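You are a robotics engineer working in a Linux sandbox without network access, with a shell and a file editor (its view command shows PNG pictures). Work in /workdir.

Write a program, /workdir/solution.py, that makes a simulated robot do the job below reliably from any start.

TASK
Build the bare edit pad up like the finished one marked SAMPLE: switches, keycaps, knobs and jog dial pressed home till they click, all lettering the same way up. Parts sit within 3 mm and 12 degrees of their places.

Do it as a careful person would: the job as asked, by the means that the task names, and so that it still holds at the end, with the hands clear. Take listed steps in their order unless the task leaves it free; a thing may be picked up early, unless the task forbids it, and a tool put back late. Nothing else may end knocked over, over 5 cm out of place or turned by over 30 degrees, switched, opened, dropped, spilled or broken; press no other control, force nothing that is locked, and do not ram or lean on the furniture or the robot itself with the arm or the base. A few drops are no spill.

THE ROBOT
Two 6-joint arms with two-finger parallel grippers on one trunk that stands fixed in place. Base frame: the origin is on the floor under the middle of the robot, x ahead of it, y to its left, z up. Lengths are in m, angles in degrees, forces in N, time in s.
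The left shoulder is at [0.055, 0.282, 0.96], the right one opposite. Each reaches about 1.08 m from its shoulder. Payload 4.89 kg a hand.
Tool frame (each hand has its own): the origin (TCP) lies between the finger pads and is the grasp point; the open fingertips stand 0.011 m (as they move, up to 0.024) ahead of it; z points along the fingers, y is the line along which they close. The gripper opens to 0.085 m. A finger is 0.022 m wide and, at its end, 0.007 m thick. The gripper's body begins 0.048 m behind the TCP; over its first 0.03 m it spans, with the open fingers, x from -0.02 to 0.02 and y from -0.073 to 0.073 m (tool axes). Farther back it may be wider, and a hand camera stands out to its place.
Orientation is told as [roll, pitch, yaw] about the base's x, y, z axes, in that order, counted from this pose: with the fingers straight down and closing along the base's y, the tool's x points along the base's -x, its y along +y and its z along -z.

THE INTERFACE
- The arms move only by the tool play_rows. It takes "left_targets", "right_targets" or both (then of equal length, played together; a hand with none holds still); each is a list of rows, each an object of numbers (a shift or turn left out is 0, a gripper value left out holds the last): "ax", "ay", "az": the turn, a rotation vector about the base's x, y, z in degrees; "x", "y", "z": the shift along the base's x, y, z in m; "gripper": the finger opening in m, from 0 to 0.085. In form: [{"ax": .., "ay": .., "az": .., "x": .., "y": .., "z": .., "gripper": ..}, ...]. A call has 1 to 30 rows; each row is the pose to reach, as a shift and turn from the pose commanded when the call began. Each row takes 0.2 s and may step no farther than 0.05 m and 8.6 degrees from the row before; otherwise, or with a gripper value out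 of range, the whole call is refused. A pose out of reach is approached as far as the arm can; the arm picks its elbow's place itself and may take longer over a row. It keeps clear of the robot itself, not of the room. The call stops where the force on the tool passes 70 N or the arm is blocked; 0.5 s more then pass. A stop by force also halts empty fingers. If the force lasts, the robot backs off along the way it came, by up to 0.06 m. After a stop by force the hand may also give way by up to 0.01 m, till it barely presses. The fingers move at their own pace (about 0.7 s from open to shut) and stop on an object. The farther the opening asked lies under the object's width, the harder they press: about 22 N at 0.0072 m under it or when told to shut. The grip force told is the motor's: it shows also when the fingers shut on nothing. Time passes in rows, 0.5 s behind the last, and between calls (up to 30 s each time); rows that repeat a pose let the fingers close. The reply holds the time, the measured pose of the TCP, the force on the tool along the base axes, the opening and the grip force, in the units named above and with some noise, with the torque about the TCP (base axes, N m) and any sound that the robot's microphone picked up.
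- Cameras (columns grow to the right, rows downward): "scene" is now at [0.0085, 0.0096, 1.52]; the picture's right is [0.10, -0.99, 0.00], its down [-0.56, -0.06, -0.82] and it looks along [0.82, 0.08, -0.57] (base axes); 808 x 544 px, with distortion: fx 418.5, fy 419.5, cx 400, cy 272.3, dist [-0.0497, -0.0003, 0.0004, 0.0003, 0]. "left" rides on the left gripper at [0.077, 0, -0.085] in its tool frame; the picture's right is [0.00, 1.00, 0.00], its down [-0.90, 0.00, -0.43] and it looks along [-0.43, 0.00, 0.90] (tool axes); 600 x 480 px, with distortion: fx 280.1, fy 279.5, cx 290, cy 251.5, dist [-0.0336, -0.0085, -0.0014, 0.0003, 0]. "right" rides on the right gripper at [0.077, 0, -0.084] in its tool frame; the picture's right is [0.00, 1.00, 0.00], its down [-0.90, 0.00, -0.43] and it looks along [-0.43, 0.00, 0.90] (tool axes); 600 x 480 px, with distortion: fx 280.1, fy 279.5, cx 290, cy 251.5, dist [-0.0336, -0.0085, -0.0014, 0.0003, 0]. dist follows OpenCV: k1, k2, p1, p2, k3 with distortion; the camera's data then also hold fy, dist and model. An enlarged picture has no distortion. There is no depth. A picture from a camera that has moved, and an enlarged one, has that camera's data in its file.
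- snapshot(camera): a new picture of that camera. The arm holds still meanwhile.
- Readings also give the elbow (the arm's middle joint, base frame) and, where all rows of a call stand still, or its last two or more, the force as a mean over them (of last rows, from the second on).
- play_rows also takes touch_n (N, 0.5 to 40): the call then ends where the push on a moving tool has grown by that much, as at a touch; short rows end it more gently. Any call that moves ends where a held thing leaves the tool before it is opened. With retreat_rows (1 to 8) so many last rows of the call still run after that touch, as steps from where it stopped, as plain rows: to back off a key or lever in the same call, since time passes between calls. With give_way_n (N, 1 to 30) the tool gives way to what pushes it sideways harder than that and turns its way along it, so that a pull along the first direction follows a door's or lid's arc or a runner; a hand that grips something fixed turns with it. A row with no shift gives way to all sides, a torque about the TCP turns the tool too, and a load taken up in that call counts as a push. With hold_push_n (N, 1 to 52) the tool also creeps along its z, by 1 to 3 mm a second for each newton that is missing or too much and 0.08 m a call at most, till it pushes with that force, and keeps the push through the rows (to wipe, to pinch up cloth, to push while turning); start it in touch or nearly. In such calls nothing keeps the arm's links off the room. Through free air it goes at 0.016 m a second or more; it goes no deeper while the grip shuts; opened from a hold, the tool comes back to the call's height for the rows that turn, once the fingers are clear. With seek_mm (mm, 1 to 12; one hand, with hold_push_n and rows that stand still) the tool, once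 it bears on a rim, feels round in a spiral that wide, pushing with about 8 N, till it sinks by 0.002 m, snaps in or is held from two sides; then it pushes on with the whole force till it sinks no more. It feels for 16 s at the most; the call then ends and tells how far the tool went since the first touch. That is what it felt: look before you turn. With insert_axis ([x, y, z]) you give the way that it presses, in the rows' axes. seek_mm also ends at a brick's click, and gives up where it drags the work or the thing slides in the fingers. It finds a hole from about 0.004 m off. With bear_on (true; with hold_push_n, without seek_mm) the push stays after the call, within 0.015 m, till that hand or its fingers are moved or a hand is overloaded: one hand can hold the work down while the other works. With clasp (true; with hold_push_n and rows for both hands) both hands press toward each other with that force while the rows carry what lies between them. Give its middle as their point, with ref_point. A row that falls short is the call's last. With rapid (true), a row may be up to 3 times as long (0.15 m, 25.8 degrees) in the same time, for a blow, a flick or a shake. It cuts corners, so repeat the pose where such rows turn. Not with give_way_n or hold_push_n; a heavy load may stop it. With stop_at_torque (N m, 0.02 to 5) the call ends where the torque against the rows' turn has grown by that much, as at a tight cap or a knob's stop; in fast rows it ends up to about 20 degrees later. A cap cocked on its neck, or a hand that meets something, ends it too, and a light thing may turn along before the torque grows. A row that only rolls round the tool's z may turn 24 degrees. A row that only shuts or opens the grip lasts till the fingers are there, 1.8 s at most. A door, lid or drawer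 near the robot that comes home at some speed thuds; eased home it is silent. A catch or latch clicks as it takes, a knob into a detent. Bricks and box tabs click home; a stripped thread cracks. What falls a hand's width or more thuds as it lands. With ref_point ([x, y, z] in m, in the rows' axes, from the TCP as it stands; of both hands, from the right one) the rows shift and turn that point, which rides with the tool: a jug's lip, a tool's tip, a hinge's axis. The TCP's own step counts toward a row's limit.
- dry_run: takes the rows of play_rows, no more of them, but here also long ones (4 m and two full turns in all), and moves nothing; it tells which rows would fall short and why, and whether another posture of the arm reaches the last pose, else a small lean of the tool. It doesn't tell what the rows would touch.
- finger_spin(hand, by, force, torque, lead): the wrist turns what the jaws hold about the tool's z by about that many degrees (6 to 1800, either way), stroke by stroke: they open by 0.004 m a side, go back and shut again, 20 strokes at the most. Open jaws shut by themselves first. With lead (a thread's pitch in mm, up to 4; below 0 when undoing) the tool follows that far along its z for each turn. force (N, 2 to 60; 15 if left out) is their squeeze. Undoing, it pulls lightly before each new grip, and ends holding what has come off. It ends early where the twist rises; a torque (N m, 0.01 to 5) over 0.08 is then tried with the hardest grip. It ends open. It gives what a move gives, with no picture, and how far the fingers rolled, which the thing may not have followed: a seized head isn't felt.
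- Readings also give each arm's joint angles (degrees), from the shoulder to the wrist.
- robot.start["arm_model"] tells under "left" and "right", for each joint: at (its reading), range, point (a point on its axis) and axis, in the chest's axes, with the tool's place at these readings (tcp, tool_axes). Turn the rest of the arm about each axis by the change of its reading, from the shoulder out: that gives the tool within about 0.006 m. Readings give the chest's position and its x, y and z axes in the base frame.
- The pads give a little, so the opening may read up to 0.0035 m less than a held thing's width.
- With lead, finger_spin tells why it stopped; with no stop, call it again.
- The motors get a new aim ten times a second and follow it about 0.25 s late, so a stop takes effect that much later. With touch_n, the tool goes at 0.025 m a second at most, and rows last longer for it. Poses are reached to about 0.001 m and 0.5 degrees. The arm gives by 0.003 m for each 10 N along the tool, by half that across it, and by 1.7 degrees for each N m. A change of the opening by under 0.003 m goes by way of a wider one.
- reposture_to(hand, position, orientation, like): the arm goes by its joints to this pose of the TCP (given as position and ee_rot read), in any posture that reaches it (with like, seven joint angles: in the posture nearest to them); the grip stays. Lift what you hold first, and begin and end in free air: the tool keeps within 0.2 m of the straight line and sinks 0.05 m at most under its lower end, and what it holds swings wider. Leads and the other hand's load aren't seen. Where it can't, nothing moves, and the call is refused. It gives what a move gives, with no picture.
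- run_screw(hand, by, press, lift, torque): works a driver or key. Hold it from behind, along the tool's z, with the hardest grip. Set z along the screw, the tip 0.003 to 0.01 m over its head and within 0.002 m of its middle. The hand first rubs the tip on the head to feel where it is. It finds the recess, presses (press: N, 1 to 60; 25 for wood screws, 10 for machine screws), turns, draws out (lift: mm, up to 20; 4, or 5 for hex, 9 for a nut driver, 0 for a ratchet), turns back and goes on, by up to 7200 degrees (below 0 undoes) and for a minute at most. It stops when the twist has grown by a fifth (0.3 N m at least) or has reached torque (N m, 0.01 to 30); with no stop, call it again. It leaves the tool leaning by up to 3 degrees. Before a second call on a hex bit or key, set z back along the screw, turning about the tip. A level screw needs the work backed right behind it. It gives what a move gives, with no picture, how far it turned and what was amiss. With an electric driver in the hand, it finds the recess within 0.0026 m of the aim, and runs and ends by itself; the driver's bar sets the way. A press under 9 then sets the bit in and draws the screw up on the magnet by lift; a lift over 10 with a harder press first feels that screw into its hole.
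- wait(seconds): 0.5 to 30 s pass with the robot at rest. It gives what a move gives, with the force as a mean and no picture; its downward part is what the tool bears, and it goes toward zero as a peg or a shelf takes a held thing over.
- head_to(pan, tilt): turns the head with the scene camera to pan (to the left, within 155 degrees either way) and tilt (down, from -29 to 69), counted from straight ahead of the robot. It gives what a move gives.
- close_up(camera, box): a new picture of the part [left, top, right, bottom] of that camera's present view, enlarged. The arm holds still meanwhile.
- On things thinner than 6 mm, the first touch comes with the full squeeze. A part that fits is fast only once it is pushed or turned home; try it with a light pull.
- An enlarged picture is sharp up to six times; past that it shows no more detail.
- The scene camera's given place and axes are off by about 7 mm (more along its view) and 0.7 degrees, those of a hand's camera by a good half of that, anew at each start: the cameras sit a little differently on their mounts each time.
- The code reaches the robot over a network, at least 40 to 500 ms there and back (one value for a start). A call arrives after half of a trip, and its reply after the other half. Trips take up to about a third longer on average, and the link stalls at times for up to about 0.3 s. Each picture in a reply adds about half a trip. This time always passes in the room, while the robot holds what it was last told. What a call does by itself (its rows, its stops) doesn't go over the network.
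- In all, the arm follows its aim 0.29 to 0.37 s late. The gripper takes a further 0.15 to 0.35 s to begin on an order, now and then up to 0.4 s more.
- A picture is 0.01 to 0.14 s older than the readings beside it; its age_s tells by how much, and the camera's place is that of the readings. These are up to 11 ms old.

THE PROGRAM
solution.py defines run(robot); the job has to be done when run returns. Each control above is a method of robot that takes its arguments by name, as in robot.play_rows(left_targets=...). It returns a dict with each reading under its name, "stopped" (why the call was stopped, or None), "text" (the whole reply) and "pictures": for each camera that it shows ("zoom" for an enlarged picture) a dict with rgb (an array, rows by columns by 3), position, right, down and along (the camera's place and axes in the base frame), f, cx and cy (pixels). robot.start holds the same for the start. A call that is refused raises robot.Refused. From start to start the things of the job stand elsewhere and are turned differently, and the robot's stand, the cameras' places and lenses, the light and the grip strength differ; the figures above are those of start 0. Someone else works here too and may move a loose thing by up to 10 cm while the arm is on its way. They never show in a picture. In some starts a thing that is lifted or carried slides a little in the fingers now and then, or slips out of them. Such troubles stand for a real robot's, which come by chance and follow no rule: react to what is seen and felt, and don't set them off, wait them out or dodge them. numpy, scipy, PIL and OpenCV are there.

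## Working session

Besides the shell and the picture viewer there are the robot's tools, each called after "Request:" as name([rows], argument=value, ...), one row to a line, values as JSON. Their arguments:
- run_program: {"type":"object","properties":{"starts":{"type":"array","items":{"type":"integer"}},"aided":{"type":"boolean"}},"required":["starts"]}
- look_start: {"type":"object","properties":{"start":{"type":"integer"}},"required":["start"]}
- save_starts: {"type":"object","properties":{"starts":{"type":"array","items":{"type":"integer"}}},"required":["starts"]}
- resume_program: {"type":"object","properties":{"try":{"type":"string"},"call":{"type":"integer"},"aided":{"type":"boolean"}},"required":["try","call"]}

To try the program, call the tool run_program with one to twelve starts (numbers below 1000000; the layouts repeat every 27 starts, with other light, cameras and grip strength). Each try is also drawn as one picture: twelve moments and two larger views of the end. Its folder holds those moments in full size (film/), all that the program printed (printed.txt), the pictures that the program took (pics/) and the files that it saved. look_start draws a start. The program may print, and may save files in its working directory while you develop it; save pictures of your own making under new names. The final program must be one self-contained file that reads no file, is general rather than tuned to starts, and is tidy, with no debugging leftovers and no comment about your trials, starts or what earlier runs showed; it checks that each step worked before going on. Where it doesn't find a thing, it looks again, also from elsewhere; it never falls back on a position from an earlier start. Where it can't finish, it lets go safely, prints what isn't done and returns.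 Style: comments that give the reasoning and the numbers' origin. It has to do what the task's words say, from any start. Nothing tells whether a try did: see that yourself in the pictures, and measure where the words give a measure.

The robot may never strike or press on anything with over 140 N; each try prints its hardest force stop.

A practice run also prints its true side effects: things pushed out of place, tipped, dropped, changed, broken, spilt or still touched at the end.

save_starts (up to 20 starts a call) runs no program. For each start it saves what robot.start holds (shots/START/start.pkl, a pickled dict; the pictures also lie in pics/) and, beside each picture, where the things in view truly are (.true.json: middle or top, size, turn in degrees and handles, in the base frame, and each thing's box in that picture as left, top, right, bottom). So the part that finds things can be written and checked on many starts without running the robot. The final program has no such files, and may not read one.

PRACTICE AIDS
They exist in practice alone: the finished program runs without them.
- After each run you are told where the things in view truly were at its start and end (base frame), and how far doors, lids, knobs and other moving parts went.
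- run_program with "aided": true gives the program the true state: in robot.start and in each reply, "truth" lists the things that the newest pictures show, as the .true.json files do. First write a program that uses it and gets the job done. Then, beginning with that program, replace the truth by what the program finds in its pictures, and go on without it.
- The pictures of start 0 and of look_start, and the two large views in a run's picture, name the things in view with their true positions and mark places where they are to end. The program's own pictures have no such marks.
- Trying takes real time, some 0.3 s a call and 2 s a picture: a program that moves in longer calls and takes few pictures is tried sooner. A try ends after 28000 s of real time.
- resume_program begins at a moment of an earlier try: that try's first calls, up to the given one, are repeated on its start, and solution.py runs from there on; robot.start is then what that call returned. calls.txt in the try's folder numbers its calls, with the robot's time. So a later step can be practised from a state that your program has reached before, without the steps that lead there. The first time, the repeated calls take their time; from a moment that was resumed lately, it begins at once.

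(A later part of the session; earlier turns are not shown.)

View /workdir/pics/a.png

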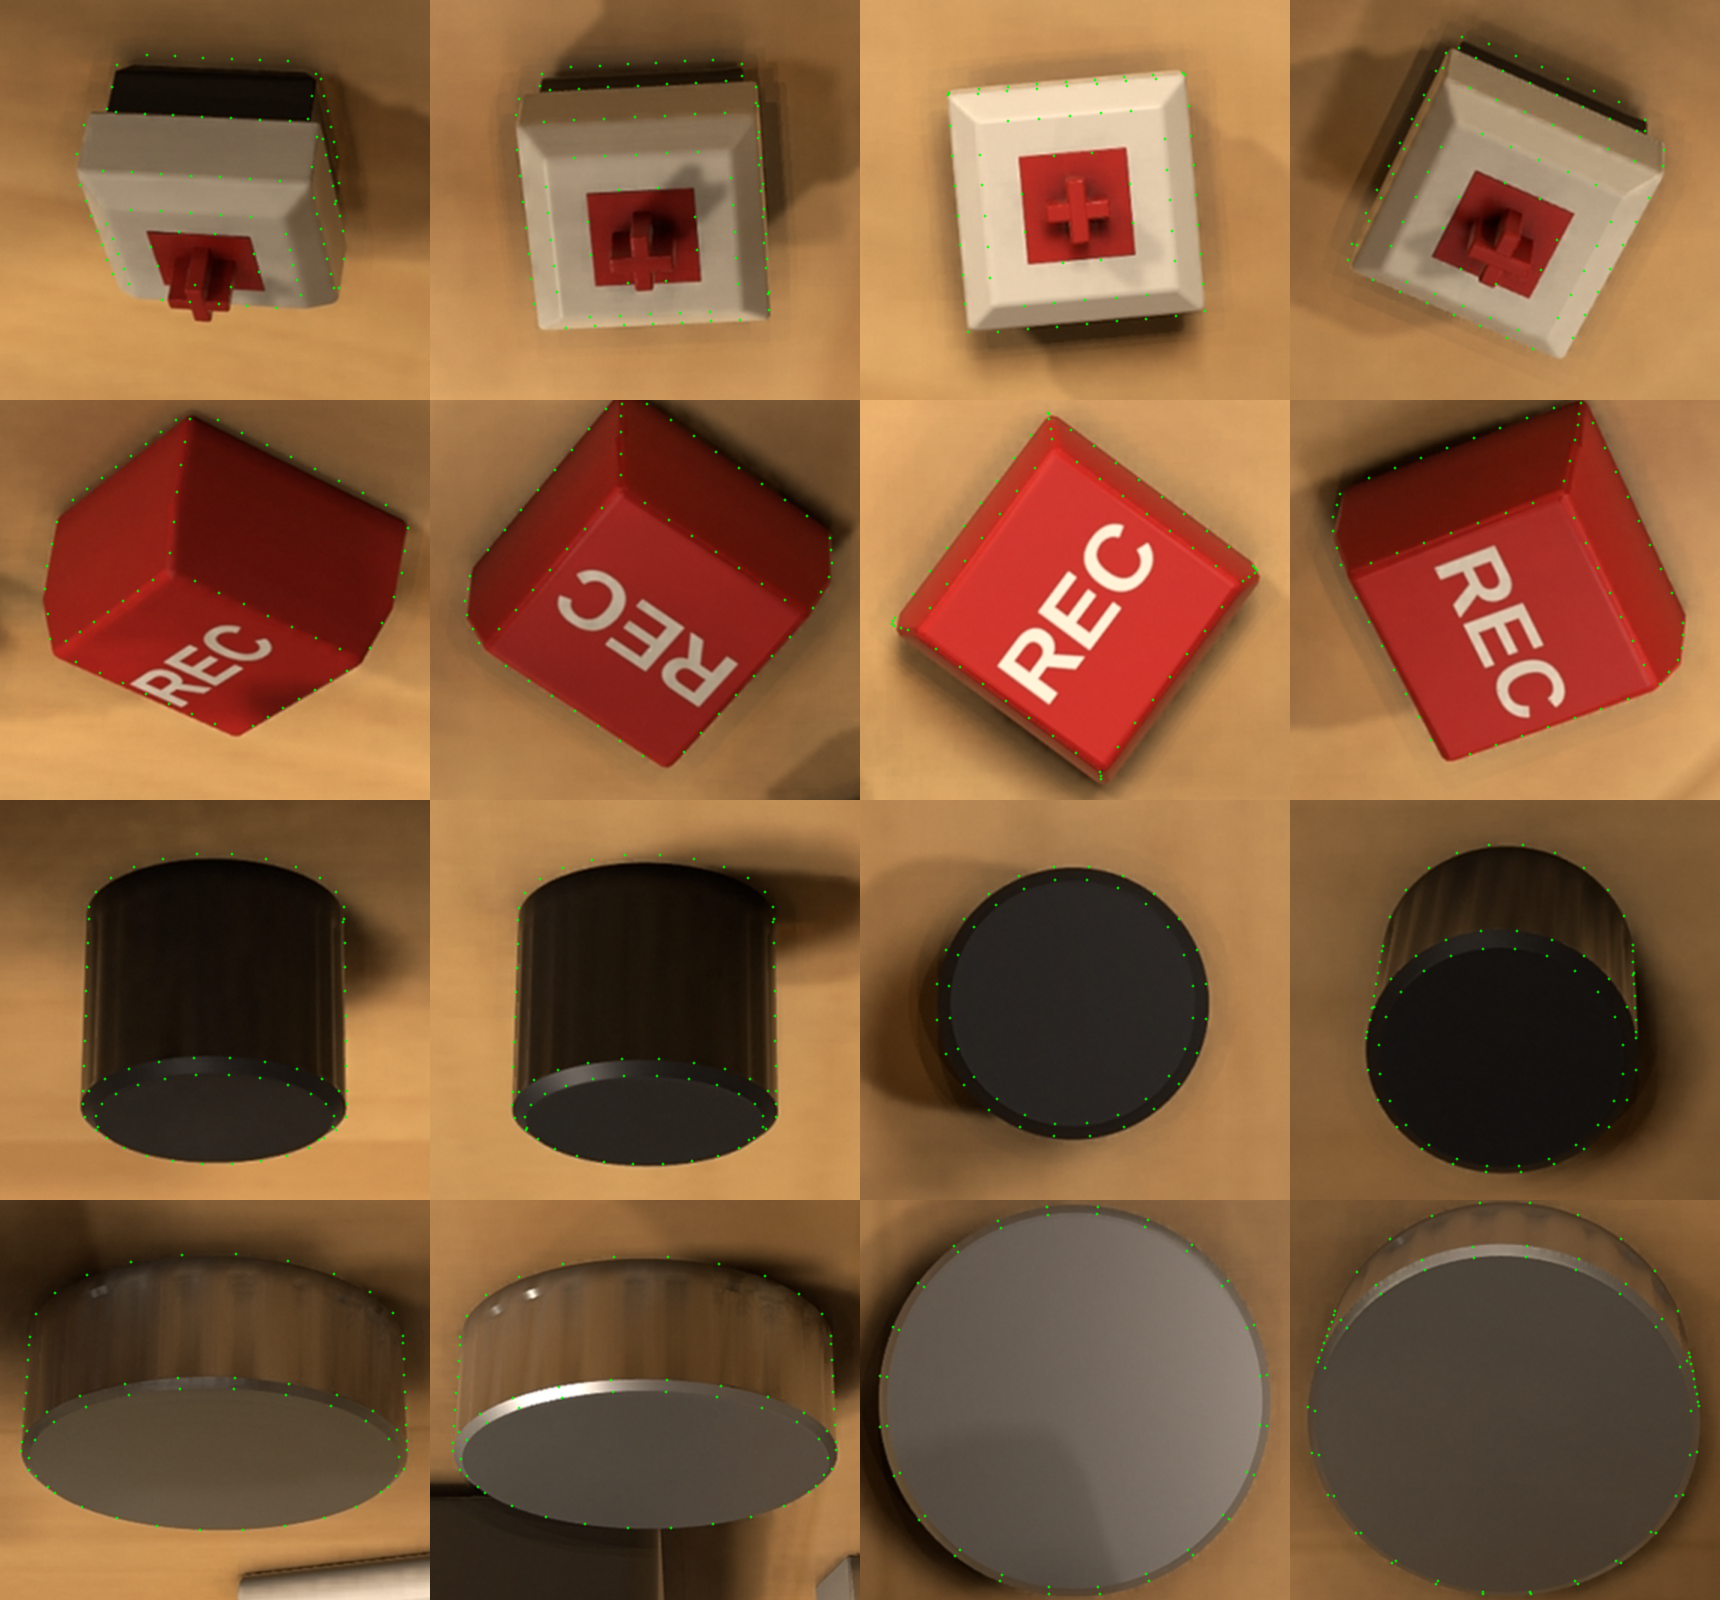

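```bash
cd /workdir && ls . src dev runs && cat src/a_geometry.py src/b_shapes.py src/c_view.py
```

```text
.:
dev
pics
runs
shots
solution.py
src
start0

dev:
ba.py
base.py
cal.pkl
cal0.pkl
exp.py
kin.py
mont.py
reach.py
t.py
tcal.py
tcol.py
tdim.py
tri.py

runs:
003_start0
004_start0
005_start0
006_start0
007_start0
008_start29
008_start30
008_start46
009_start27
009_start32
009_start37
009_start41
009_start42
009_start43
009_start47
009_start51
009_start52

src:
a_geometry.py
b_shapes.py
c_view.py
d_fit.py
e_pad.py
import itertools
from dataclasses import dataclass, field

import cv2
import numpy as np
from scipy import ndimage
from scipy.optimize import least_squares
from scipy.spatial import ConvexHull, cKDTree
from scipy.spatial.transform import Rotation

# ----------------------------------------------------------------------------
# Geometry. Lengths are in m, angles in degrees, poses are 4 x 4 matrices.
# ----------------------------------------------------------------------------

MM = 0.001
X, Y, UP = np.eye(3)
DOWNWARD = np.diag([-1.0, 1.0, -1.0])  # the tool's axes at roll, pitch, yaw 0


def turn(rotation_vector):
    return Rotation.from_rotvec(rotation_vector, degrees=True).as_matrix()


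def turn_of(axes):
    return Rotation.from_matrix(axes).as_rotvec(degrees=True)


def norm(vectors):
    return np.linalg.norm(vectors, axis=-1)


def unit(vectors):
    return vectors / np.maximum(norm(vectors), 1e-12)[..., None]


def wrap(angle):
    return (angle + 180) % 360 - 180


def angle_between(a, b):
    return np.degrees(np.arccos(np.clip(unit(a) @ unit(b), -1, 1)))


def heading(vector):
    return np.degrees(np.arctan2(vector[1], vector[0]))


def pose_of(place=(0, 0, 0), axes=np.eye(3)):
    pose = np.eye(4)
    pose[:3, :3], pose[:3, 3] = axes, place
    return pose


def shifted(pose, by):
    return pose_of(pose[:3, 3] + by, pose[:3, :3])


def inverse(pose):
    return np.linalg.inv(pose)


def apply(pose, points):
    return np.asarray(points) @ pose[:3, :3].T + pose[:3, 3]


def grid(reach, step, first=X, second=Y):
    """Offsets on a square grid in the plane of two directions, out to a radius."""
    ticks = np.arange(-round(reach / step), round(reach / step) + 1) * step
    offsets = (ticks[:, None, None] * first + ticks[:, None] * second).reshape(-1, 3)
    return offsets[norm(offsets) <= reach + step / 2]


# ----------------------------------------------------------------------------
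# Shapes. Sizes were measured on the kit in calibrated close-ups.
# ----------------------------------------------------------------------------

@dataclass
class Shape:
    """Convex bodies, given by points on their edges and faces."""
    edges: np.ndarray    # rows: point, direction, and the normal if it is on a round wall
    faces: np.ndarray    # rows: point, colour number
    hulls: list          # each body's corners
    planes: list         # each body's bounding planes

    def __add__(self, other):
        return Shape(np.vstack([self.edges, other.edges]), np.vstack([self.faces, other.faces]),
                     self.hulls + other.hulls, self.planes + other.planes)

    def at(self, place):
        return Shape(self.edges + np.r_[place, np.zeros(6)], self.faces + np.r_[place, 0],
                     [hull + place for hull in self.hulls],
                     [p - np.outer(p[:, :3] @ place, [0, 0, 0, 1]) for p in self.planes])

    @property
    def corners(self):
        return np.vstack(self.hulls)

    def in_sight(self, points, eye):
        """Whether the ray from each point to the eye misses all bodies. They are
        shrunk a little, so that a body's own near surface hides nothing."""
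        clear = np.ones(len(points), bool)
        for planes in self.planes:
            outside = points @ planes[:, :3].T + planes[:, 3] + 0.1 * MM
            rate = (eye - points) @ planes[:, :3].T + 1e-12
            crossing = -outside / rate
            enters = np.where(rate < 0, crossing, 0).max(1).clip(0)
            clear &= enters >= np.where(rate > 0, crossing, 1).min(1)
        return clear

    def edges_seen(self, eye):
        points, directions, normals = np.hsplit(self.edges, 3)
        # A round wall makes an edge only where the view grazes it.
        seen = np.abs((normals * unit((eye - points) * [1, 1, 0])).sum(1)) < np.sin(np.pi / ROUND)
        seen[seen] = self.in_sight(points[seen], eye)
        return points[seen], directions[seen]


# Colours as log(red / green) and log(green / blue), less those of the desk's
# wood: that takes out the camera's colour cast and most of the shading.
TINTS = {"desk": (0.0, -0.03), "white": (-0.15, -0.37), "black": (-0.24, -0.47),
         "red": (0.9, -0.3), "orange": (0.35, 0.8), "yellow": (-0.08, 0.9),
         "green": (-1.0, 0.2), "blue": (-0.7, -1.02), "purple": (0.23, -1.1)}
COLOURS = {name: number for number, name in enumerate(TINTS)}
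ROUND = 24  # sides of a round body


def body(colour, rings, sides=4, soft=(), longer=0.0, pitch=2.0, blunt=1.0):
    """An upright square or round body from rings of (half width, height), in mm.
    One ring alone is a printed patch. `soft` rings make no visible edge; nor do
    the last `blunt` mm before a corner. `longer` adds to the half width in x."""
    angles = (np.arange(sides) + 0.5) * 2 * np.pi / sides
    outward = np.column_stack([np.cos(angles), np.sin(angles), np.zeros(sides)])
    if sides == 4:
        outward = np.sign(outward)
    loops = np.array([outward * [half + longer, half, 0] + UP * z for half, z in rings])
    edges = []

    def add_edge(a, b, spare, normal=(0, 0, 0)):
        length = norm(b - a) - 2 * spare
        count = max(1, round(length / pitch))
        for along in spare + (np.arange(count) + 0.5) / count * length:
            edges.append(np.r_[(a + unit(b - a) * along) * MM, unit(b - a), normal])

    for loop in np.delete(loops, soft, axis=0):
        for a, b, out in zip(loop, np.roll(loop, 1, axis=0), outward):
            if sides == 4:
                add_edge(a, b, blunt)
            else:
                edges.append(np.r_[a * MM, np.cross(UP, out), 0, 0, 0])
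    for lower, upper in zip(loops, loops[1:]):
        for a, b, out in zip(lower, upper, outward):
            if b[2] - a[2] > pitch and blunt <= pitch / 2:
                add_edge(a, b, 0, out * (sides != 4))

    girdles = [loops[i] * [0.75, 0.75, 1] for i in (0, -1)] + list((loops[1:] + loops[:-1]) / 2)
    faces = np.vstack([g * share + np.roll(g, 1, axis=0) * (1 - share)
                       for g in girdles for share in (0.2, 0.5, 0.8)]) * MM
    hulls = [loops.reshape(-1, 3) * MM] if len(rings) > 1 else []
    return Shape(np.reshape(edges, (-1, 9)),
                 np.column_stack([faces, np.full(len(faces), COLOURS[colour])]), hulls,
                 [np.unique(ConvexHull(hull).equations.round(7), axis=0) for hull in hulls])


# ----------------------------------------------------------------------------
# Pictures
# ----------------------------------------------------------------------------

class View:
    """A picture with its camera. `mount_error` leads from the camera's given
    pose to its true one; `screens` are the corners of bodies that block the view."""

    def __init__(self, picture, mount_error=np.eye(4), screens=()):
        self.rgb = np.ascontiguousarray(picture["rgb"], np.uint8)
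        axes = np.column_stack([picture[k] for k in ("right", "down", "along")])
        self.given = pose_of(picture["position"], Rotation.from_matrix(axes).as_matrix())
        self.pose = self.given @ mount_error
        self.focal = np.array([picture["f"], picture.get("fy", picture["f"])], float)
        self.centre = np.array([picture["cx"], picture["cy"]], float)
        self.dist = np.array(picture.get("dist", np.zeros(5)), float)
        self.size = np.array(self.rgb.shape[1::-1])
        self.logs = log_picture(self.rgb, 1.0)
        self.unhidden = np.ones(self.rgb.shape[:2], np.uint8)
        for corners in screens:
            outline = self.project(corners).clip(-9999, 9999).astype(np.int32)
            cv2.fillConvexPoly(self.unhidden, cv2.convexHull(outline), 0)

    @property
    def eye(self):
        return self.pose[:3, 3]

    def scale_at(self, point):
        """Pixels per m at a point."""
        return self.focal[0] / ((point - self.eye) @ self.pose[:3, 2])

    def project(self, points):
        local = (points - self.eye) @ self.pose[:3, :3]
        flat = local[..., :2] / np.maximum(local[..., 2:], 1e-4)
        if self.dist.any():
            # The polynomial folds back outside the picture, hence the limit.
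            k1, k2, p1, p2, k3 = self.dist
            flat = np.clip(flat, -4, 4)
            r2 = np.minimum((flat ** 2).sum(-1, keepdims=True), 2.5)
            tangential = np.array([p2, p1])
            flat = flat * (1 + r2 * (k1 + r2 * (k2 + r2 * k3))
                           + 2 * (flat @ tangential)[..., None]) + r2 * tangential
        return self.centre + self.focal * flat

    def on_level(self, pixels, height):
        """Where the rays through pixels meet the level plane at a height."""
        flat = (np.reshape(pixels, (-1, 2)) - self.centre) / self.focal
        if self.dist.any():
            flat = cv2.undistortPoints(flat[:, None], np.eye(3), self.dist)[:, 0]
        rays = np.column_stack([flat, np.ones(len(flat))]) @ self.pose[:3, :3].T
        return self.eye + rays * (height - self.eye[2]) / np.minimum(rays[:, 2:], -1e-3)

    def shows(self, pixels):
        inside = np.clip(pixels, 3, self.size - 4)
        columns, rows = inside.astype(int).T
        return np.all(inside == pixels, axis=-1) & (self.unhidden[rows, columns] > 0)

    def sample(self, image, points):
        """An image of this view's size, read at a two-dimensional array of points."""
        pixels = self.project(points).astype(np.float32)
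        return cv2.remap(image, pixels, None, cv2.INTER_LINEAR)
```

```bash
cd /workdir && cat src/d_fit.py src/e_pad.py dev/kin.py
```

```text
# ----------------------------------------------------------------------------
# Fitting a shape's edges to pictures
# ----------------------------------------------------------------------------

FAINT = 0.02  # change of log brightness per pixel that wood grain and noise stay under


def log_picture(rgb, blur):
    """The offset keeps the grain of dark areas from looking like edges."""
    return cv2.GaussianBlur(np.log(rgb.astype(np.float32) + 25), (0, 0), blur)


def edge_pixels(view, shape, pose):
    """The shape's visible edge points, their pixels and the edges' normals there."""
    points, directions = shape.edges_seen(apply(inverse(pose), view.eye))
    pixels = view.project(apply(pose, points))
    along = unit(view.project(apply(pose, points + 0.1 * MM * directions)) - pixels)
    return points, pixels, along[:, ::-1] * [-1, 1]


def search(view, shape, poses, offsets, slack):
    """Tries each pose at each offset. Gives (score, pose at its best offset), best
    first; an edge counts if one of its direction lies within `slack` of it."""
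    shrink = min(1.0, 1.5 / (slack * view.scale_at(poses[0][:3, 3])))
    small = cv2.resize(view.rgb, None, fx=shrink, fy=shrink, interpolation=cv2.INTER_AREA)
    dv, du = np.gradient(log_picture(small, 0.7), axis=(0, 1))
    bins = 12
    across = np.array([norm(du * np.cos(a) + dv * np.sin(a))
                       for a in np.arange(bins) * np.pi / bins])
    across = (across - np.roll(across, bins // 2, axis=0)).clip(0)
    evidence = ndimage.maximum_filter(across / (across + 2 * FAINT), (1, 3, 3))
    # What is hidden or outside the picture speaks neither for nor against a pose.
    evidence = ndimage.gaussian_filter(evidence, (0, 0.8, 0.8)) - 0.3
    evidence *= cv2.resize(view.unhidden, small.shape[1::-1])
    evidence = np.pad(evidence, ((0, 0), (1, 1), (1, 1)))

    results = []
    for pose in poses:
        points, _, normals = edge_pixels(view, shape, pose)
        thin = slice(None, None, len(points) // 250 + 1)
        slot = np.round(np.arctan2(*normals[thin].T[::-1]) * bins / np.pi).astype(int) % bins
        pixels = (view.project(apply(pose, points[thin]) + offsets[:, None]) + 0.5) * shrink + 1
        pixels = pixels.clip(0, np.array(evidence.shape[:0:-1]) - 1).astype(int)
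        scores = evidence[slot, pixels[..., 1], pixels[..., 0]].mean(1)
        results.append((scores.max(), shifted(pose, offsets[scores.argmax()])))
    return sorted(results, key=lambda result: -result[0])


def nearest_edges(view, shape, pose, reach):
    """For each visible edge point: the point, its normal in the picture, the way
    (pixels) along it to the likeliest edge, and how clear that edge is (0 to 1)."""
    points, pixels, normals = edge_pixels(view, shape, pose)
    reach = max(reach * view.scale_at(pose[:3, 3]), 1.2)
    seen = view.shows(pixels)
    points, pixels, normals = points[seen], pixels[seen], normals[seen]
    if not len(points):
        return points, normals, np.zeros(0), np.zeros(0)
    steps = np.arange(-round(4 * reach) - 2, round(4 * reach) + 3) * 0.5
    lines = (pixels[:, None] + steps[:, None] * normals[:, None]).astype(np.float32)
    slope = norm(np.gradient(cv2.remap(view.logs, lines, None, cv2.INTER_CUBIC,
                                       borderMode=cv2.BORDER_REPLICATE), 0.5, axis=1))
    before, here, after = slope[:, :-2], slope[:, 1:-1], slope[:, 2:]
    clarity = here ** 2 / (here ** 2 + FAINT ** 2) * (here > before) * (here >= after)
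    liking = clarity * here ** 0.3 * np.exp(-0.5 * (steps[1:-1] / reach) ** 2)
    peak = np.arange(len(points)), liking.argmax(1)
    bend = np.minimum(before[peak] - 2 * here[peak] + after[peak], -1e-9)
    ways = steps[1:-1][peak[1]] + np.clip(0.25 * (before[peak] - after[peak]) / bend, -0.3, 0.3)
    return points, normals, ways, clarity[peak]


def agreement(view, shape, pose, slack=0.3 * MM):
    """The share of the shape's visible edges that the picture shows in place."""
    _, _, ways, clarity = nearest_edges(view, shape, pose, slack)
    slack = max(slack * view.scale_at(pose[:3, 3]), 1.0)
    return (clarity * np.exp(-0.5 * (ways / slack) ** 2)).sum() / max(len(ways), 30)


def refine(views, shape, pose, slides=(X, Y), turns=(UP,), reach=1.0 * MM):
    """Draws a nearly right pose onto the pictures' edges, moving it only along
    `slides` and about `turns`. The reach narrows as the fit closes in."""
    radius = norm(shape.corners).max()

    def moved(x):  # all unknowns in mm, a turn as the way of the shape's rim
        spin = np.degrees(x[len(slides):] * MM / radius) @ np.reshape(turns, (-1, 3))
        return pose_of(pose[:3, 3] + x[:len(slides)] @ np.array(slides) * MM,
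                       turn(spin) @ pose[:3, :3])

    nudges = np.eye(len(slides) + len(turns)) * 0.1
    for near in np.geomspace(reach, 0.25 * MM, 6):
        stiffness, pull = np.eye(len(nudges)) * 0.02, np.zeros(len(nudges))
        for view in views:
            points, normals, ways, clarity = nearest_edges(view, shape, pose, near)
            per_mm = view.scale_at(pose[:3, 3]) * MM
            pixels = view.project(apply(pose, points))
            rates = np.array([((view.project(apply(moved(x), points)) - pixels) * normals).sum(1)
                              for x in nudges]) / (0.1 * per_mm)
            weights = clarity / (1 + (ways / max(near / MM * per_mm, 1.0)) ** 2)
            stiffness += (rates * weights) @ rates.T
            pull += (rates * weights) @ ways / per_mm
        pose = moved(np.linalg.solve(stiffness, pull))
    return pose


def dark_squares(view):
    """Middles and sides of the dark patches that would be squares if they lay
    level, as they would measure 1 m below the camera."""
    grey = cv2.GaussianBlur(cv2.cvtColor(view.rgb, cv2.COLOR_RGB2GRAY), (0, 0), 0.7)
    found = []
    for level in np.geomspace(8, 200, 26):
        outlines, _ = cv2.findContours((grey < level).astype(np.uint8), cv2.RETR_LIST,
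                                       cv2.CHAIN_APPROX_NONE)
        for outline in outlines:
            if not 80 < -cv2.contourArea(outline, oriented=True) < 20000:
                continue
            flat = view.on_level(outline, view.eye[2] - 1)[:, :2].astype(np.float32) / MM
            sides = cv2.minAreaRect(flat)[1]
            moments = cv2.moments(flat)
            if min(sides) > 0.82 * max(sides) and moments["m00"] > 0.86 * np.prod(sides):
                middle = np.array([moments["m10"], moments["m01"]]) / moments["m00"]
                found.append(np.r_[middle, np.sqrt(moments["m00"])] * MM)
    # A square shows at many grey levels: keep the median of its outlines.
    found, squares = np.reshape(found, (-1, 3)), []
    while len(found):
        same = norm(found[:, :2] - found[0, :2]) < 0.3 * found[0, 2]
        squares.append(np.median(found[same], axis=0))
        found = found[~same]
    return np.reshape(squares, (-1, 3))


def find_sockets(view):
    """The bare pad's pose from the pattern of its sockets, and the pixel of each
    socket that shows (by its number); or None. The pattern's apparent size gives
    the height. It looks alike after a half turn, which the caller has to settle."""
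    squares = dark_squares(view)
    if len(squares) < 6:
        return None
    spots = squares[:, :2] @ [1, 1j]
    pattern = SOCKETS[:, :2] @ [1, 1j]
    best = None
    for (a, b), ends in itertools.product(itertools.permutations(range(len(spots)), 2),
                                          ((0, 3), (1, 2))):
        factor = (spots[b] - spots[a]) / (pattern[ends[1]] - pattern[ends[0]])
        if not 12 * MM < squares[a, 2] / abs(factor) < 17 * MM:
            continue
        expected = spots[a] + factor * (pattern - pattern[ends[0]])
        misses = np.abs(expected[:, None] - spots) / abs(factor)
        cost = np.minimum(misses.min(1), 2 * MM).sum()
        seen = misses.min(1) < 2 * MM
        if seen.sum() >= 7 and (best is None or cost < best[0]):
            best = cost, np.flatnonzero(seen), spots[misses.argmin(1)[seen]]
    if best is None:
        return None
    _, numbers, spots = best
    factor, origin = np.polyfit(pattern[numbers], spots, 1)
    below = view.eye[2] - 1
    place = view.eye + ([origin.real, origin.imag, below] - view.eye) / abs(factor)
    pixels = view.project(np.column_stack([spots.real, spots.imag, np.full(len(spots), below)]))
    return pose_of(place, turn(UP * np.angle(factor, deg=True))), dict(zip(numbers, pixels))


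def half_turned(pad, sockets):
    """The other reading of the same pattern of sockets."""
    about_middle = pose_of(2 * SOCKETS.mean(0), turn(UP * 180))
    return pad @ about_middle, {len(SOCKETS) - 1 - n: pixel for n, pixel in sockets.items()}


def solve_mount(sightings, pad):
    """The camera's mount error and the pad's pose that explain the sockets in
    several views at once, and the worst miss left (m)."""
    def unpack(x):
        return (pose_of(x[:3] * MM, turn(x[3:6])),
                pad @ pose_of(x[6:9] * MM, turn(UP * x[9])))

    def misses(x):
        mount_error, pose = unpack(x)
        rows = []
        for view, sockets in sightings:
            view.pose = view.given @ mount_error
            expected = view.project(apply(pose, SOCKETS[list(sockets)]))
            rows.append((expected - list(sockets.values())) / view.scale_at(pose[:3, 3]))
        return np.concatenate(rows).ravel() / MM

    # A faint pull toward the given mount, scaled by its stated error.
    spread = np.array([4, 4, 4, 0.4, 0.4, 0.4])
    x = least_squares(lambda x: np.r_[misses(x), 0.05 * x[:6] / spread], np.zeros(10),
                      loss="soft_l1", f_scale=0.15).x
    return (*unpack(x), np.abs(misses(x)).max() * MM)


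import numpy as np, cv2, pickle, time
from scipy.spatial.transform import Rotation
UP = np.array([0., 0., 1.])
DOWNWARD = np.diag([-1., 1., -1.])
def turn(v): return Rotation.from_rotvec(v, degrees=True).as_matrix()
def unit(v): return v/np.linalg.norm(v, axis=-1, keepdims=True)
def wrap(a): return (a+180) % 360-180
def tool_axes(yaw, lean=(0,0,0)): return turn(np.array(lean,float))@turn(UP*yaw)@DOWNWARD
def split(R):
    ax = np.cross(-UP, R[:,2]); s = np.linalg.norm(ax)
    lean = ax/max(s,1e-9)*np.degrees(np.arctan2(s,-R[2,2]))
    Y = turn(-lean)@R@DOWNWARD
    return np.degrees(np.arctan2(Y[1,0],Y[0,0])), lean
class Arm:
    def __init__(s, robot, side):
        s.r=robot; s.side=side; s.last=robot.start; s.sg=-1 if side=='left' else 1
        s.base=np.array(robot.start['chest position'])+robot.start['arm_model'][side]['point'][0]
        s.p=s.get('position'); s.R=s.rot()
    def get(s,k): return np.array(s.last[s.side+'_'+k],float)
    def rot(s): return Rotation.from_euler('xyz', s.get('ee_rot'), degrees=True).as_matrix()@DOWNWARD
    def ik(s,p,R):
        W=p-0.242*R[:,2]-s.base
        q=np.arctan2(W[1],W[0])-np.arcsin(s.sg*0.134/np.hypot(*W[:2]))
        n=np.array([-np.sin(q),np.cos(q),0]); a=unit(np.cross(R[:,2],n))
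        C=W-0.1*a-s.sg*0.134*n
        roll=np.degrees(np.arctan2(np.cross(a,R[:,0])@R[:,2],-a@R[:,0]))
        return np.linalg.norm(C),roll
    def ok(s,p,R):
        r,roll=s.ik(p,R); return r<0.81 and abs(roll)<170
    def go(s,p,R=None,grip=None,**kw):
        p=np.array(p,float); R=s.R if R is None else R
        ends=[]
        for pp,RR in ((s.p,s.R),(p,R)):
            y,l=split(RR); roll=s.ik(pp,RR)[1]; ends.append(np.r_[pp,l,roll+wrap(y-roll)])
        d=ends[1]-ends[0]
        n=max(1,int(np.ceil(max(np.linalg.norm(d[:3])/0.045,np.linalg.norm(d[3:])/7.5))))
        way=[(e[:3],tool_axes(e[6],e[3:6])) for e in np.linspace(*ends,n+1)[1:]]
        for k in range(0,n,30):
            rows=[dict(zip(('x','y','z','ax','ay','az'),map(float,np.r_[pp-s.p,Rotation.from_matrix(RR@s.R.T).as_rotvec(degrees=True)])),**({} if grip is None else {'gripper':grip})) for pp,RR in way[k:k+30]]
            s.last=s.r.play_rows(**{s.side+'_targets':rows},**kw); s.p,s.R=way[k:k+30][-1]
        e=np.linalg.norm(s.get('position')-p)
        if e>0.005 or s.last['stopped']: print('OFF',s.side,p,e,s.ik(p,R),s.get('joint angles'),s.last['stopped'])
    def face(s,P,yaw,D,lean0=0,grip=None,side=0):
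        out=unit((P-s.base)*[1,1,0])
        for t in range(lean0,60,2):
            R=tool_axes(yaw+np.degrees(np.arctan2(out[1],out[0])),np.cross(out,UP)*t+out*side)
            p=P-R[:,2]*D/abs(R[2,2])
            if s.ok(p,R): return s.go(p,R,grip)
        print('no pose')
    def zoom(s,P,w):
        R=s.rot(); q=R.T@(P-s.get('position'))-[0.077,0,-0.0847]
        z=q@[-.431,0,.902]; u=290+280*q[1]/z; v=251.5+280*(q@[-.902,0,-.431])/z
        w=max(100,w*280/z)
        return s.r.close_up(camera=s.side,box=[float(x) for x in (max(0,u-w/2),max(0,v-.4*w),min(600,u+w/2),min(480,v+.4*w))])
def proj(c,P):
    d=P-c['position']; z=d@c['along']; return c['cx']+c['f']*(d@c['right'])/z, c['cy']+c['f']*(d@c['down'])/z, c['f']/z
```

```bash
cd /workdir && cat solution.py | head -150; echo ------; cat dev/tdim.py; echo -----; cat dev/tcal.py; cat dev/mont.py
```

```text
import numpy as np, cv2, pickle, time
from scipy.spatial.transform import Rotation
UP = np.array([0., 0., 1.])
DOWNWARD = np.diag([-1., 1., -1.])
def turn(v): return Rotation.from_rotvec(v, degrees=True).as_matrix()
def unit(v): return v/np.linalg.norm(v, axis=-1, keepdims=True)
def wrap(a): return (a+180) % 360-180
def tool_axes(yaw, lean=(0,0,0)): return turn(np.array(lean,float))@turn(UP*yaw)@DOWNWARD
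def split(R):
    ax = np.cross(-UP, R[:,2]); s = np.linalg.norm(ax)
    lean = ax/max(s,1e-9)*np.degrees(np.arctan2(s,-R[2,2]))
    Y = turn(-lean)@R@DOWNWARD
    return np.degrees(np.arctan2(Y[1,0],Y[0,0])), lean
class Arm:
    def __init__(s, robot, side):
        s.r=robot; s.side=side; s.last=robot.start; s.sg=-1 if side=='left' else 1
        s.base=np.array(robot.start['chest position'])+robot.start['arm_model'][side]['point'][0]
        s.p=s.get('position'); s.R=s.rot()
    def get(s,k): return np.array(s.last[s.side+'_'+k],float)
    def rot(s): return Rotation.from_euler('xyz', s.get('ee_rot'), degrees=True).as_matrix()@DOWNWARD
    def ik(s,p,R):
        W=p-0.242*R[:,2]-s.base
        q=np.arctan2(W[1],W[0])-np.arcsin(s.sg*0.134/np.hypot(*W[:2]))
        n=np.array([-np.sin(q),np.cos(q),0]); a=unit(np.cross(R[:,2],n))
        C=W-0.1*a-s.sg*0.134*n
        roll=np.degrees(np.arctan2(np.cross(a,R[:,0])@R[:,2],-a@R[:,0]))
        return np.linalg.norm(C),roll
    def ok(s,p,R):
        r,roll=s.ik(p,R); return r<0.81 and abs(roll)<170
    def go(s,p,R=None,grip=None,**kw):
        p=np.array(p,float); R=s.R if R is None else R
        ends=[]
        for pp,RR in ((s.p,s.R),(p,R)):
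            y,l=split(RR); roll=s.ik(pp,RR)[1]; ends.append(np.r_[pp,l,roll+wrap(y-roll)])
        d=ends[1]-ends[0]
        n=max(1,int(np.ceil(max(np.linalg.norm(d[:3])/0.045,np.linalg.norm(d[3:])/7.5))))
        way=[(e[:3],tool_axes(e[6],e[3:6])) for e in np.linspace(*ends,n+1)[1:]]
        for k in range(0,n,30):
            rows=[dict(zip(('x','y','z','ax','ay','az'),map(float,np.r_[pp-s.p,Rotation.from_matrix(RR@s.R.T).as_rotvec(degrees=True)])),**({} if grip is None else {'gripper':grip})) for pp,RR in way[k:k+30]]
            s.last=s.r.play_rows(**{s.side+'_targets':rows},**kw); s.p,s.R=way[k:k+30][-1]
        e=np.linalg.norm(s.get('position')-p)
        if e>0.005 or s.last['stopped']: print('OFF',s.side,p,e,s.ik(p,R),s.get('joint angles'),s.last['stopped'])
    def face(s,P,yaw,D,lean0=0,grip=None,side=0):
        out=unit((P-s.base)*[1,1,0])
        for t in range(lean0,60,2):
            R=tool_axes(yaw+np.degrees(np.arctan2(out[1],out[0])),np.cross(out,UP)*t+out*side)
            p=P-R[:,2]*D/abs(R[2,2])
            if s.ok(p,R): return s.go(p,R,grip)
        print('no pose')
    def zoom(s,P,w):
        R=s.rot(); q=R.T@(P-s.get('position'))-[0.077,0,-0.0847]
        z=q@[-.431,0,.902]; u=290+280*q[1]/z; v=251.5+280*(q@[-.902,0,-.431])/z
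        w=max(100,w*280/z)
        return s.r.close_up(camera=s.side,box=[float(x) for x in (max(0,u-w/2),max(0,v-.4*w),min(600,u+w/2),min(480,v+.4*w))])
def proj(c,P):
    d=P-c['position']; z=d@c['along']; return c['cx']+c['f']*(d@c['right'])/z, c['cy']+c['f']*(d@c['down'])/z, c['f']/z
def run(robot):
    t0=time.time()
    L=Arm(robot,'left'); R=Arm(robot,'right'); LOG=[]
    pad=[t for t in robot.start['truth'] if 'pad' in t['name']][0]; P=np.array(pad['centre']); P[2]=0.804
    def log(tag,r,A=None):
        LOG.append(dict(tag=tag,pic=list(r['pictures'].values())[0],truth=r['truth'],side=A.side if A else 'scene',tcp=A and (A.get('position'),A.rot(),A.get('joint angles'),A.ik(A.p,A.R))))
    L.go([0.42,0.56,1.02]); R.go([0.42,-0.56,1.02])
    robot.head_to(pan=float(np.degrees(np.arctan2(P[1],P[0]))),tilt=41)
    r=robot.snapshot(camera='scene'); c=r['pictures']['scene']; log('scene',r)
    for dy in (0.36,0.12,-0.14,-0.38):
        u,v,s=proj(c,P+[0,dy,0]); w=0.44*s
        log('sz',robot.close_up(camera='scene',box=[float(x) for x in (u-w/2,v-w/3,u+w/2,v+w/3)]))
    K=P+turn(UP*pad['yaw'])@[-0.04,0,0]
    for A,dys in ((R,(-0.12,-0.28,-0.42)),(L,(0.0,0.18,0.36))):
        for yaw,D,l0,sd in ((0,0.2,0,0),(-100,0.12,0,0),(0,0.12,30,0),(100,0.12,0,0)):
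            A.face(K,yaw,D,l0,side=sd); log('cal',A.zoom(K,0.15),A)
        for dy in dys:
            A.face(P+[0,dy,0],0,0.17); log('wide',robot.snapshot(camera=A.side),A)
        if A is R: A.go([0.42,-0.56,1.02],tool_axes(0))
    pickle.dump(LOG,open('log.pkl','wb')); print(time.time()-t0)
    if abs(pad['yaw']+177)<3:
        LOG.clear()
        robot.head_to(pan=0,tilt=20)
        L.go([0.5,0.3,1.1],tool_axes(0)); L.go([0.55,0.1,1.3],tool_axes(0))
        c=robot.snapshot(camera='scene')['pictures']['scene']
        for yaw,g in ((0,0.028),(0,0.056),(90,0.028)):
            L.go([0.55,0.0,1.3],tool_axes(yaw,(0,15,0)),grip=g)
            u,v,s=proj(c,L.p-L.R[:,2]*0.08); w=0.36*s
            log('g',robot.close_up(camera='scene',box=[float(x) for x in (u-w/2,v-w/3,u+w/2,v+w/3)]),L)
        pickle.dump(LOG,open('grip.pkl','wb'))
------
import glob,pickle,time
for f in ('a_geometry','b_shapes','c_view','d_fit','e_pad'): exec(open(f'src/{f}.py').read())
np.set_printoptions(suppress=True,precision=2,linewidth=200)
g,d=pickle.load(open('dev/cal0.pkl','rb')); M=pose_of(d[:3],turn(np.degrees(d[3:6])))
L=pickle.load(open('runs/004_start0/log.pkl','rb'))+pickle.load(open('runs/007_start0/log.pkl','rb'))
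def V(l):
    p=dict(l['pic']); p['position']=p['position']-np.array([.17,.65,-.53])*MM; return View(p,M)
def draw(v,shape,pose):
    im=cv2.resize(v.rgb,None,fx=1.5,fy=1.5,interpolation=cv2.INTER_CUBIC)
    for u in edge_pixels(v,shape,pose)[1]: cv2.circle(im,tuple(((u+.5)*1.5-.5).round().astype(int)),1,(0,255,0),-1)
    c=(v.project(pose[:3,3]+UP*.007)*1.5).astype(int); return cv2.getRectSubPix(im,(430,400),tuple(map(float,c)))
cases={'switch':(lambda q:body('black',[(q[0],0),(q[0],q[1])])+body('white',[(q[2],q[1]),(q[2],q[3]),(q[4],q[5])])+body('red',[(q[6],q[5])]),[6.9,5,7.8,9.5,6.4,11,3.5],[.684,.231],16),
'cap':(lambda q:body('red',[(q[0],0),(q[0],q[1]),(q[2],q[3])],soft=[1]),[9,4,7.6,11.4],[.679,.133],155),
'knob':(lambda q:body('black',[(q[0],0),(q[0],q[1]),(q[2],q[3])],ROUND),[9.5,15,8.6,16],[.7825,.542],0),
'dial':(lambda q:body('white',[(q[0],0),(q[0],q[1]),(q[2],q[3])],ROUND),[22,14,21,15],[.844,.288],0)}
rows=[]
for k,(mk,q,xy,yaw) in cases.items():
    vs=[V(l) for l in L if l['tag']==k]; q=np.array(q,float); pose=pose_of([*xy,.78],turn(UP*yaw))
    for it in range(6):
        sh=mk(q); pose=refine(vs,sh,pose,turns=(UP,) if yaw else ())
        A=[];b=[]
        for v in vs:
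            pts,n,w,c=nearest_edges(v,sh,pose,(.6 if it<2 else .3)*MM); idx=cKDTree(sh.edges[:,:3]).query(pts)[1]; u=v.project(apply(pose,pts))
            J=[]
            for e in np.eye(len(q))*1e-3:
                E=mk(q+e).edges
                J.append(((v.project(apply(pose,E[cKDTree(E[:,:3]).query(pts)[1],:3]))-u)*n).sum(1)/1e-3)
            wt=np.sqrt(c/(1+(w/2)**2)); A.append(np.array(J).T*wt[:,None]); b.append(w*wt)
        q=q+np.linalg.lstsq(np.vstack(A+[np.eye(len(q))*3]),np.concatenate(b+[np.zeros(len(q))]),rcond=None)[0]
    print(k,q,pose[:3,3]/MM,heading(pose[:3,0]),[round(agreement(v,mk(q),pose),2) for v in vs])
    rows.append(np.hstack([draw(v,mk(q),pose) for v in vs]))
cv2.imwrite('pics/a.png',np.vstack(rows)[...,::-1])
-----
import glob,pickle,time
for f in ('a_geometry','c_view','e_pad'): exec(open(f'src/{f}.py').read())
SOCKETS=np.array([[-74.5+23*i,y,0] for y in (20,-20) for i in range(4)])*MM
np.set_printoptions(suppress=True,precision=2,linewidth=200)
CAL={}
for f in sorted(glob.glob('runs/00[89]*/log.pkl')):
    L=pickle.load(open(f,'rb')); tp=[t for t in L[0]['truth'] if 'pad' in t['name']][0]
    T=np.array([*tp['centre'][:2],0.804]); t0=time.time()
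    def fix(r): return r if abs(wrap(heading(r[0][:3,0])-tp['yaw']))<90 else half_turned(*r)
    s=f[5:16]
    for l in L:
        if l['tag']=='sz':
            r=find_sockets(View(l['pic'])); s+=' '+(str((fix(r)[0][:3,3]-T)/MM) if r else '-')
    print(s,round(time.time()-t0,1))
    for side in ('left','right'):
        S=[];n=[]
        for l in L:
            if l['tag']=='cal' and l['side']==side:
                v=View(l['pic']); r=find_sockets(v); n.append(len(r[1]) if r else 0)
                if r: r=fix(r); S.append((v,r[1])); pad=r[0]
        m,pad,e=solve_mount(S,pad); CAL[f,side]=m; CAL[f,'pad']=pad
        B=np.array([apply(View(l['pic']).given@inverse(pose_of([.077,0,-.0847],np.array([[0,-.9026,-.4305],[1,0,0],[0,-.4305,.9026]]))),[0,0,0])-l['tcp'][0] for l in L if l['side']==side])/MM
        A=np.mean([l['tcp'][1].T@View(l['pic']).given[:3,:3] for l in L if l['side']==side],0)
        print('   ',side[0],n,'pad',(pad[:3,3]-T)/MM,round(heading(pad[:3,0]),2),'mount',m[:3,3]/MM,turn_of(m[:3,:3]),'miss %.2f'%(e/MM),'bias',B.mean(0),B.std(0).max().round(2),'%.4f'%A[2,1])
pickle.dump(CAL,open('dev/cal.pkl','wb'))
import sys
from PIL import Image, ImageDraw
out=sys.argv[1]; cols=int(sys.argv[2]); sc=float(sys.argv[3]); fs=sys.argv[4:]
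ims=[Image.open(f).convert('RGB') for f in fs]
w=int(max(i.width for i in ims)*sc); h=int(max(i.height for i in ims)*sc)
W=Image.new('RGB',(w*cols,h*((len(ims)+cols-1)//cols)))
for k,(im,f) in enumerate(zip(ims,fs)):
    im=im.resize((int(im.width*sc),int(im.height*sc)),Image.LANCZOS)
    ImageDraw.Draw(im).text((2,2),f.split('/')[-1][:-4],fill=(0,255,255))
    W.paste(im,((k%cols)*w,(k//cols)*h))
W.save('/workdir/pics/'+out)
```

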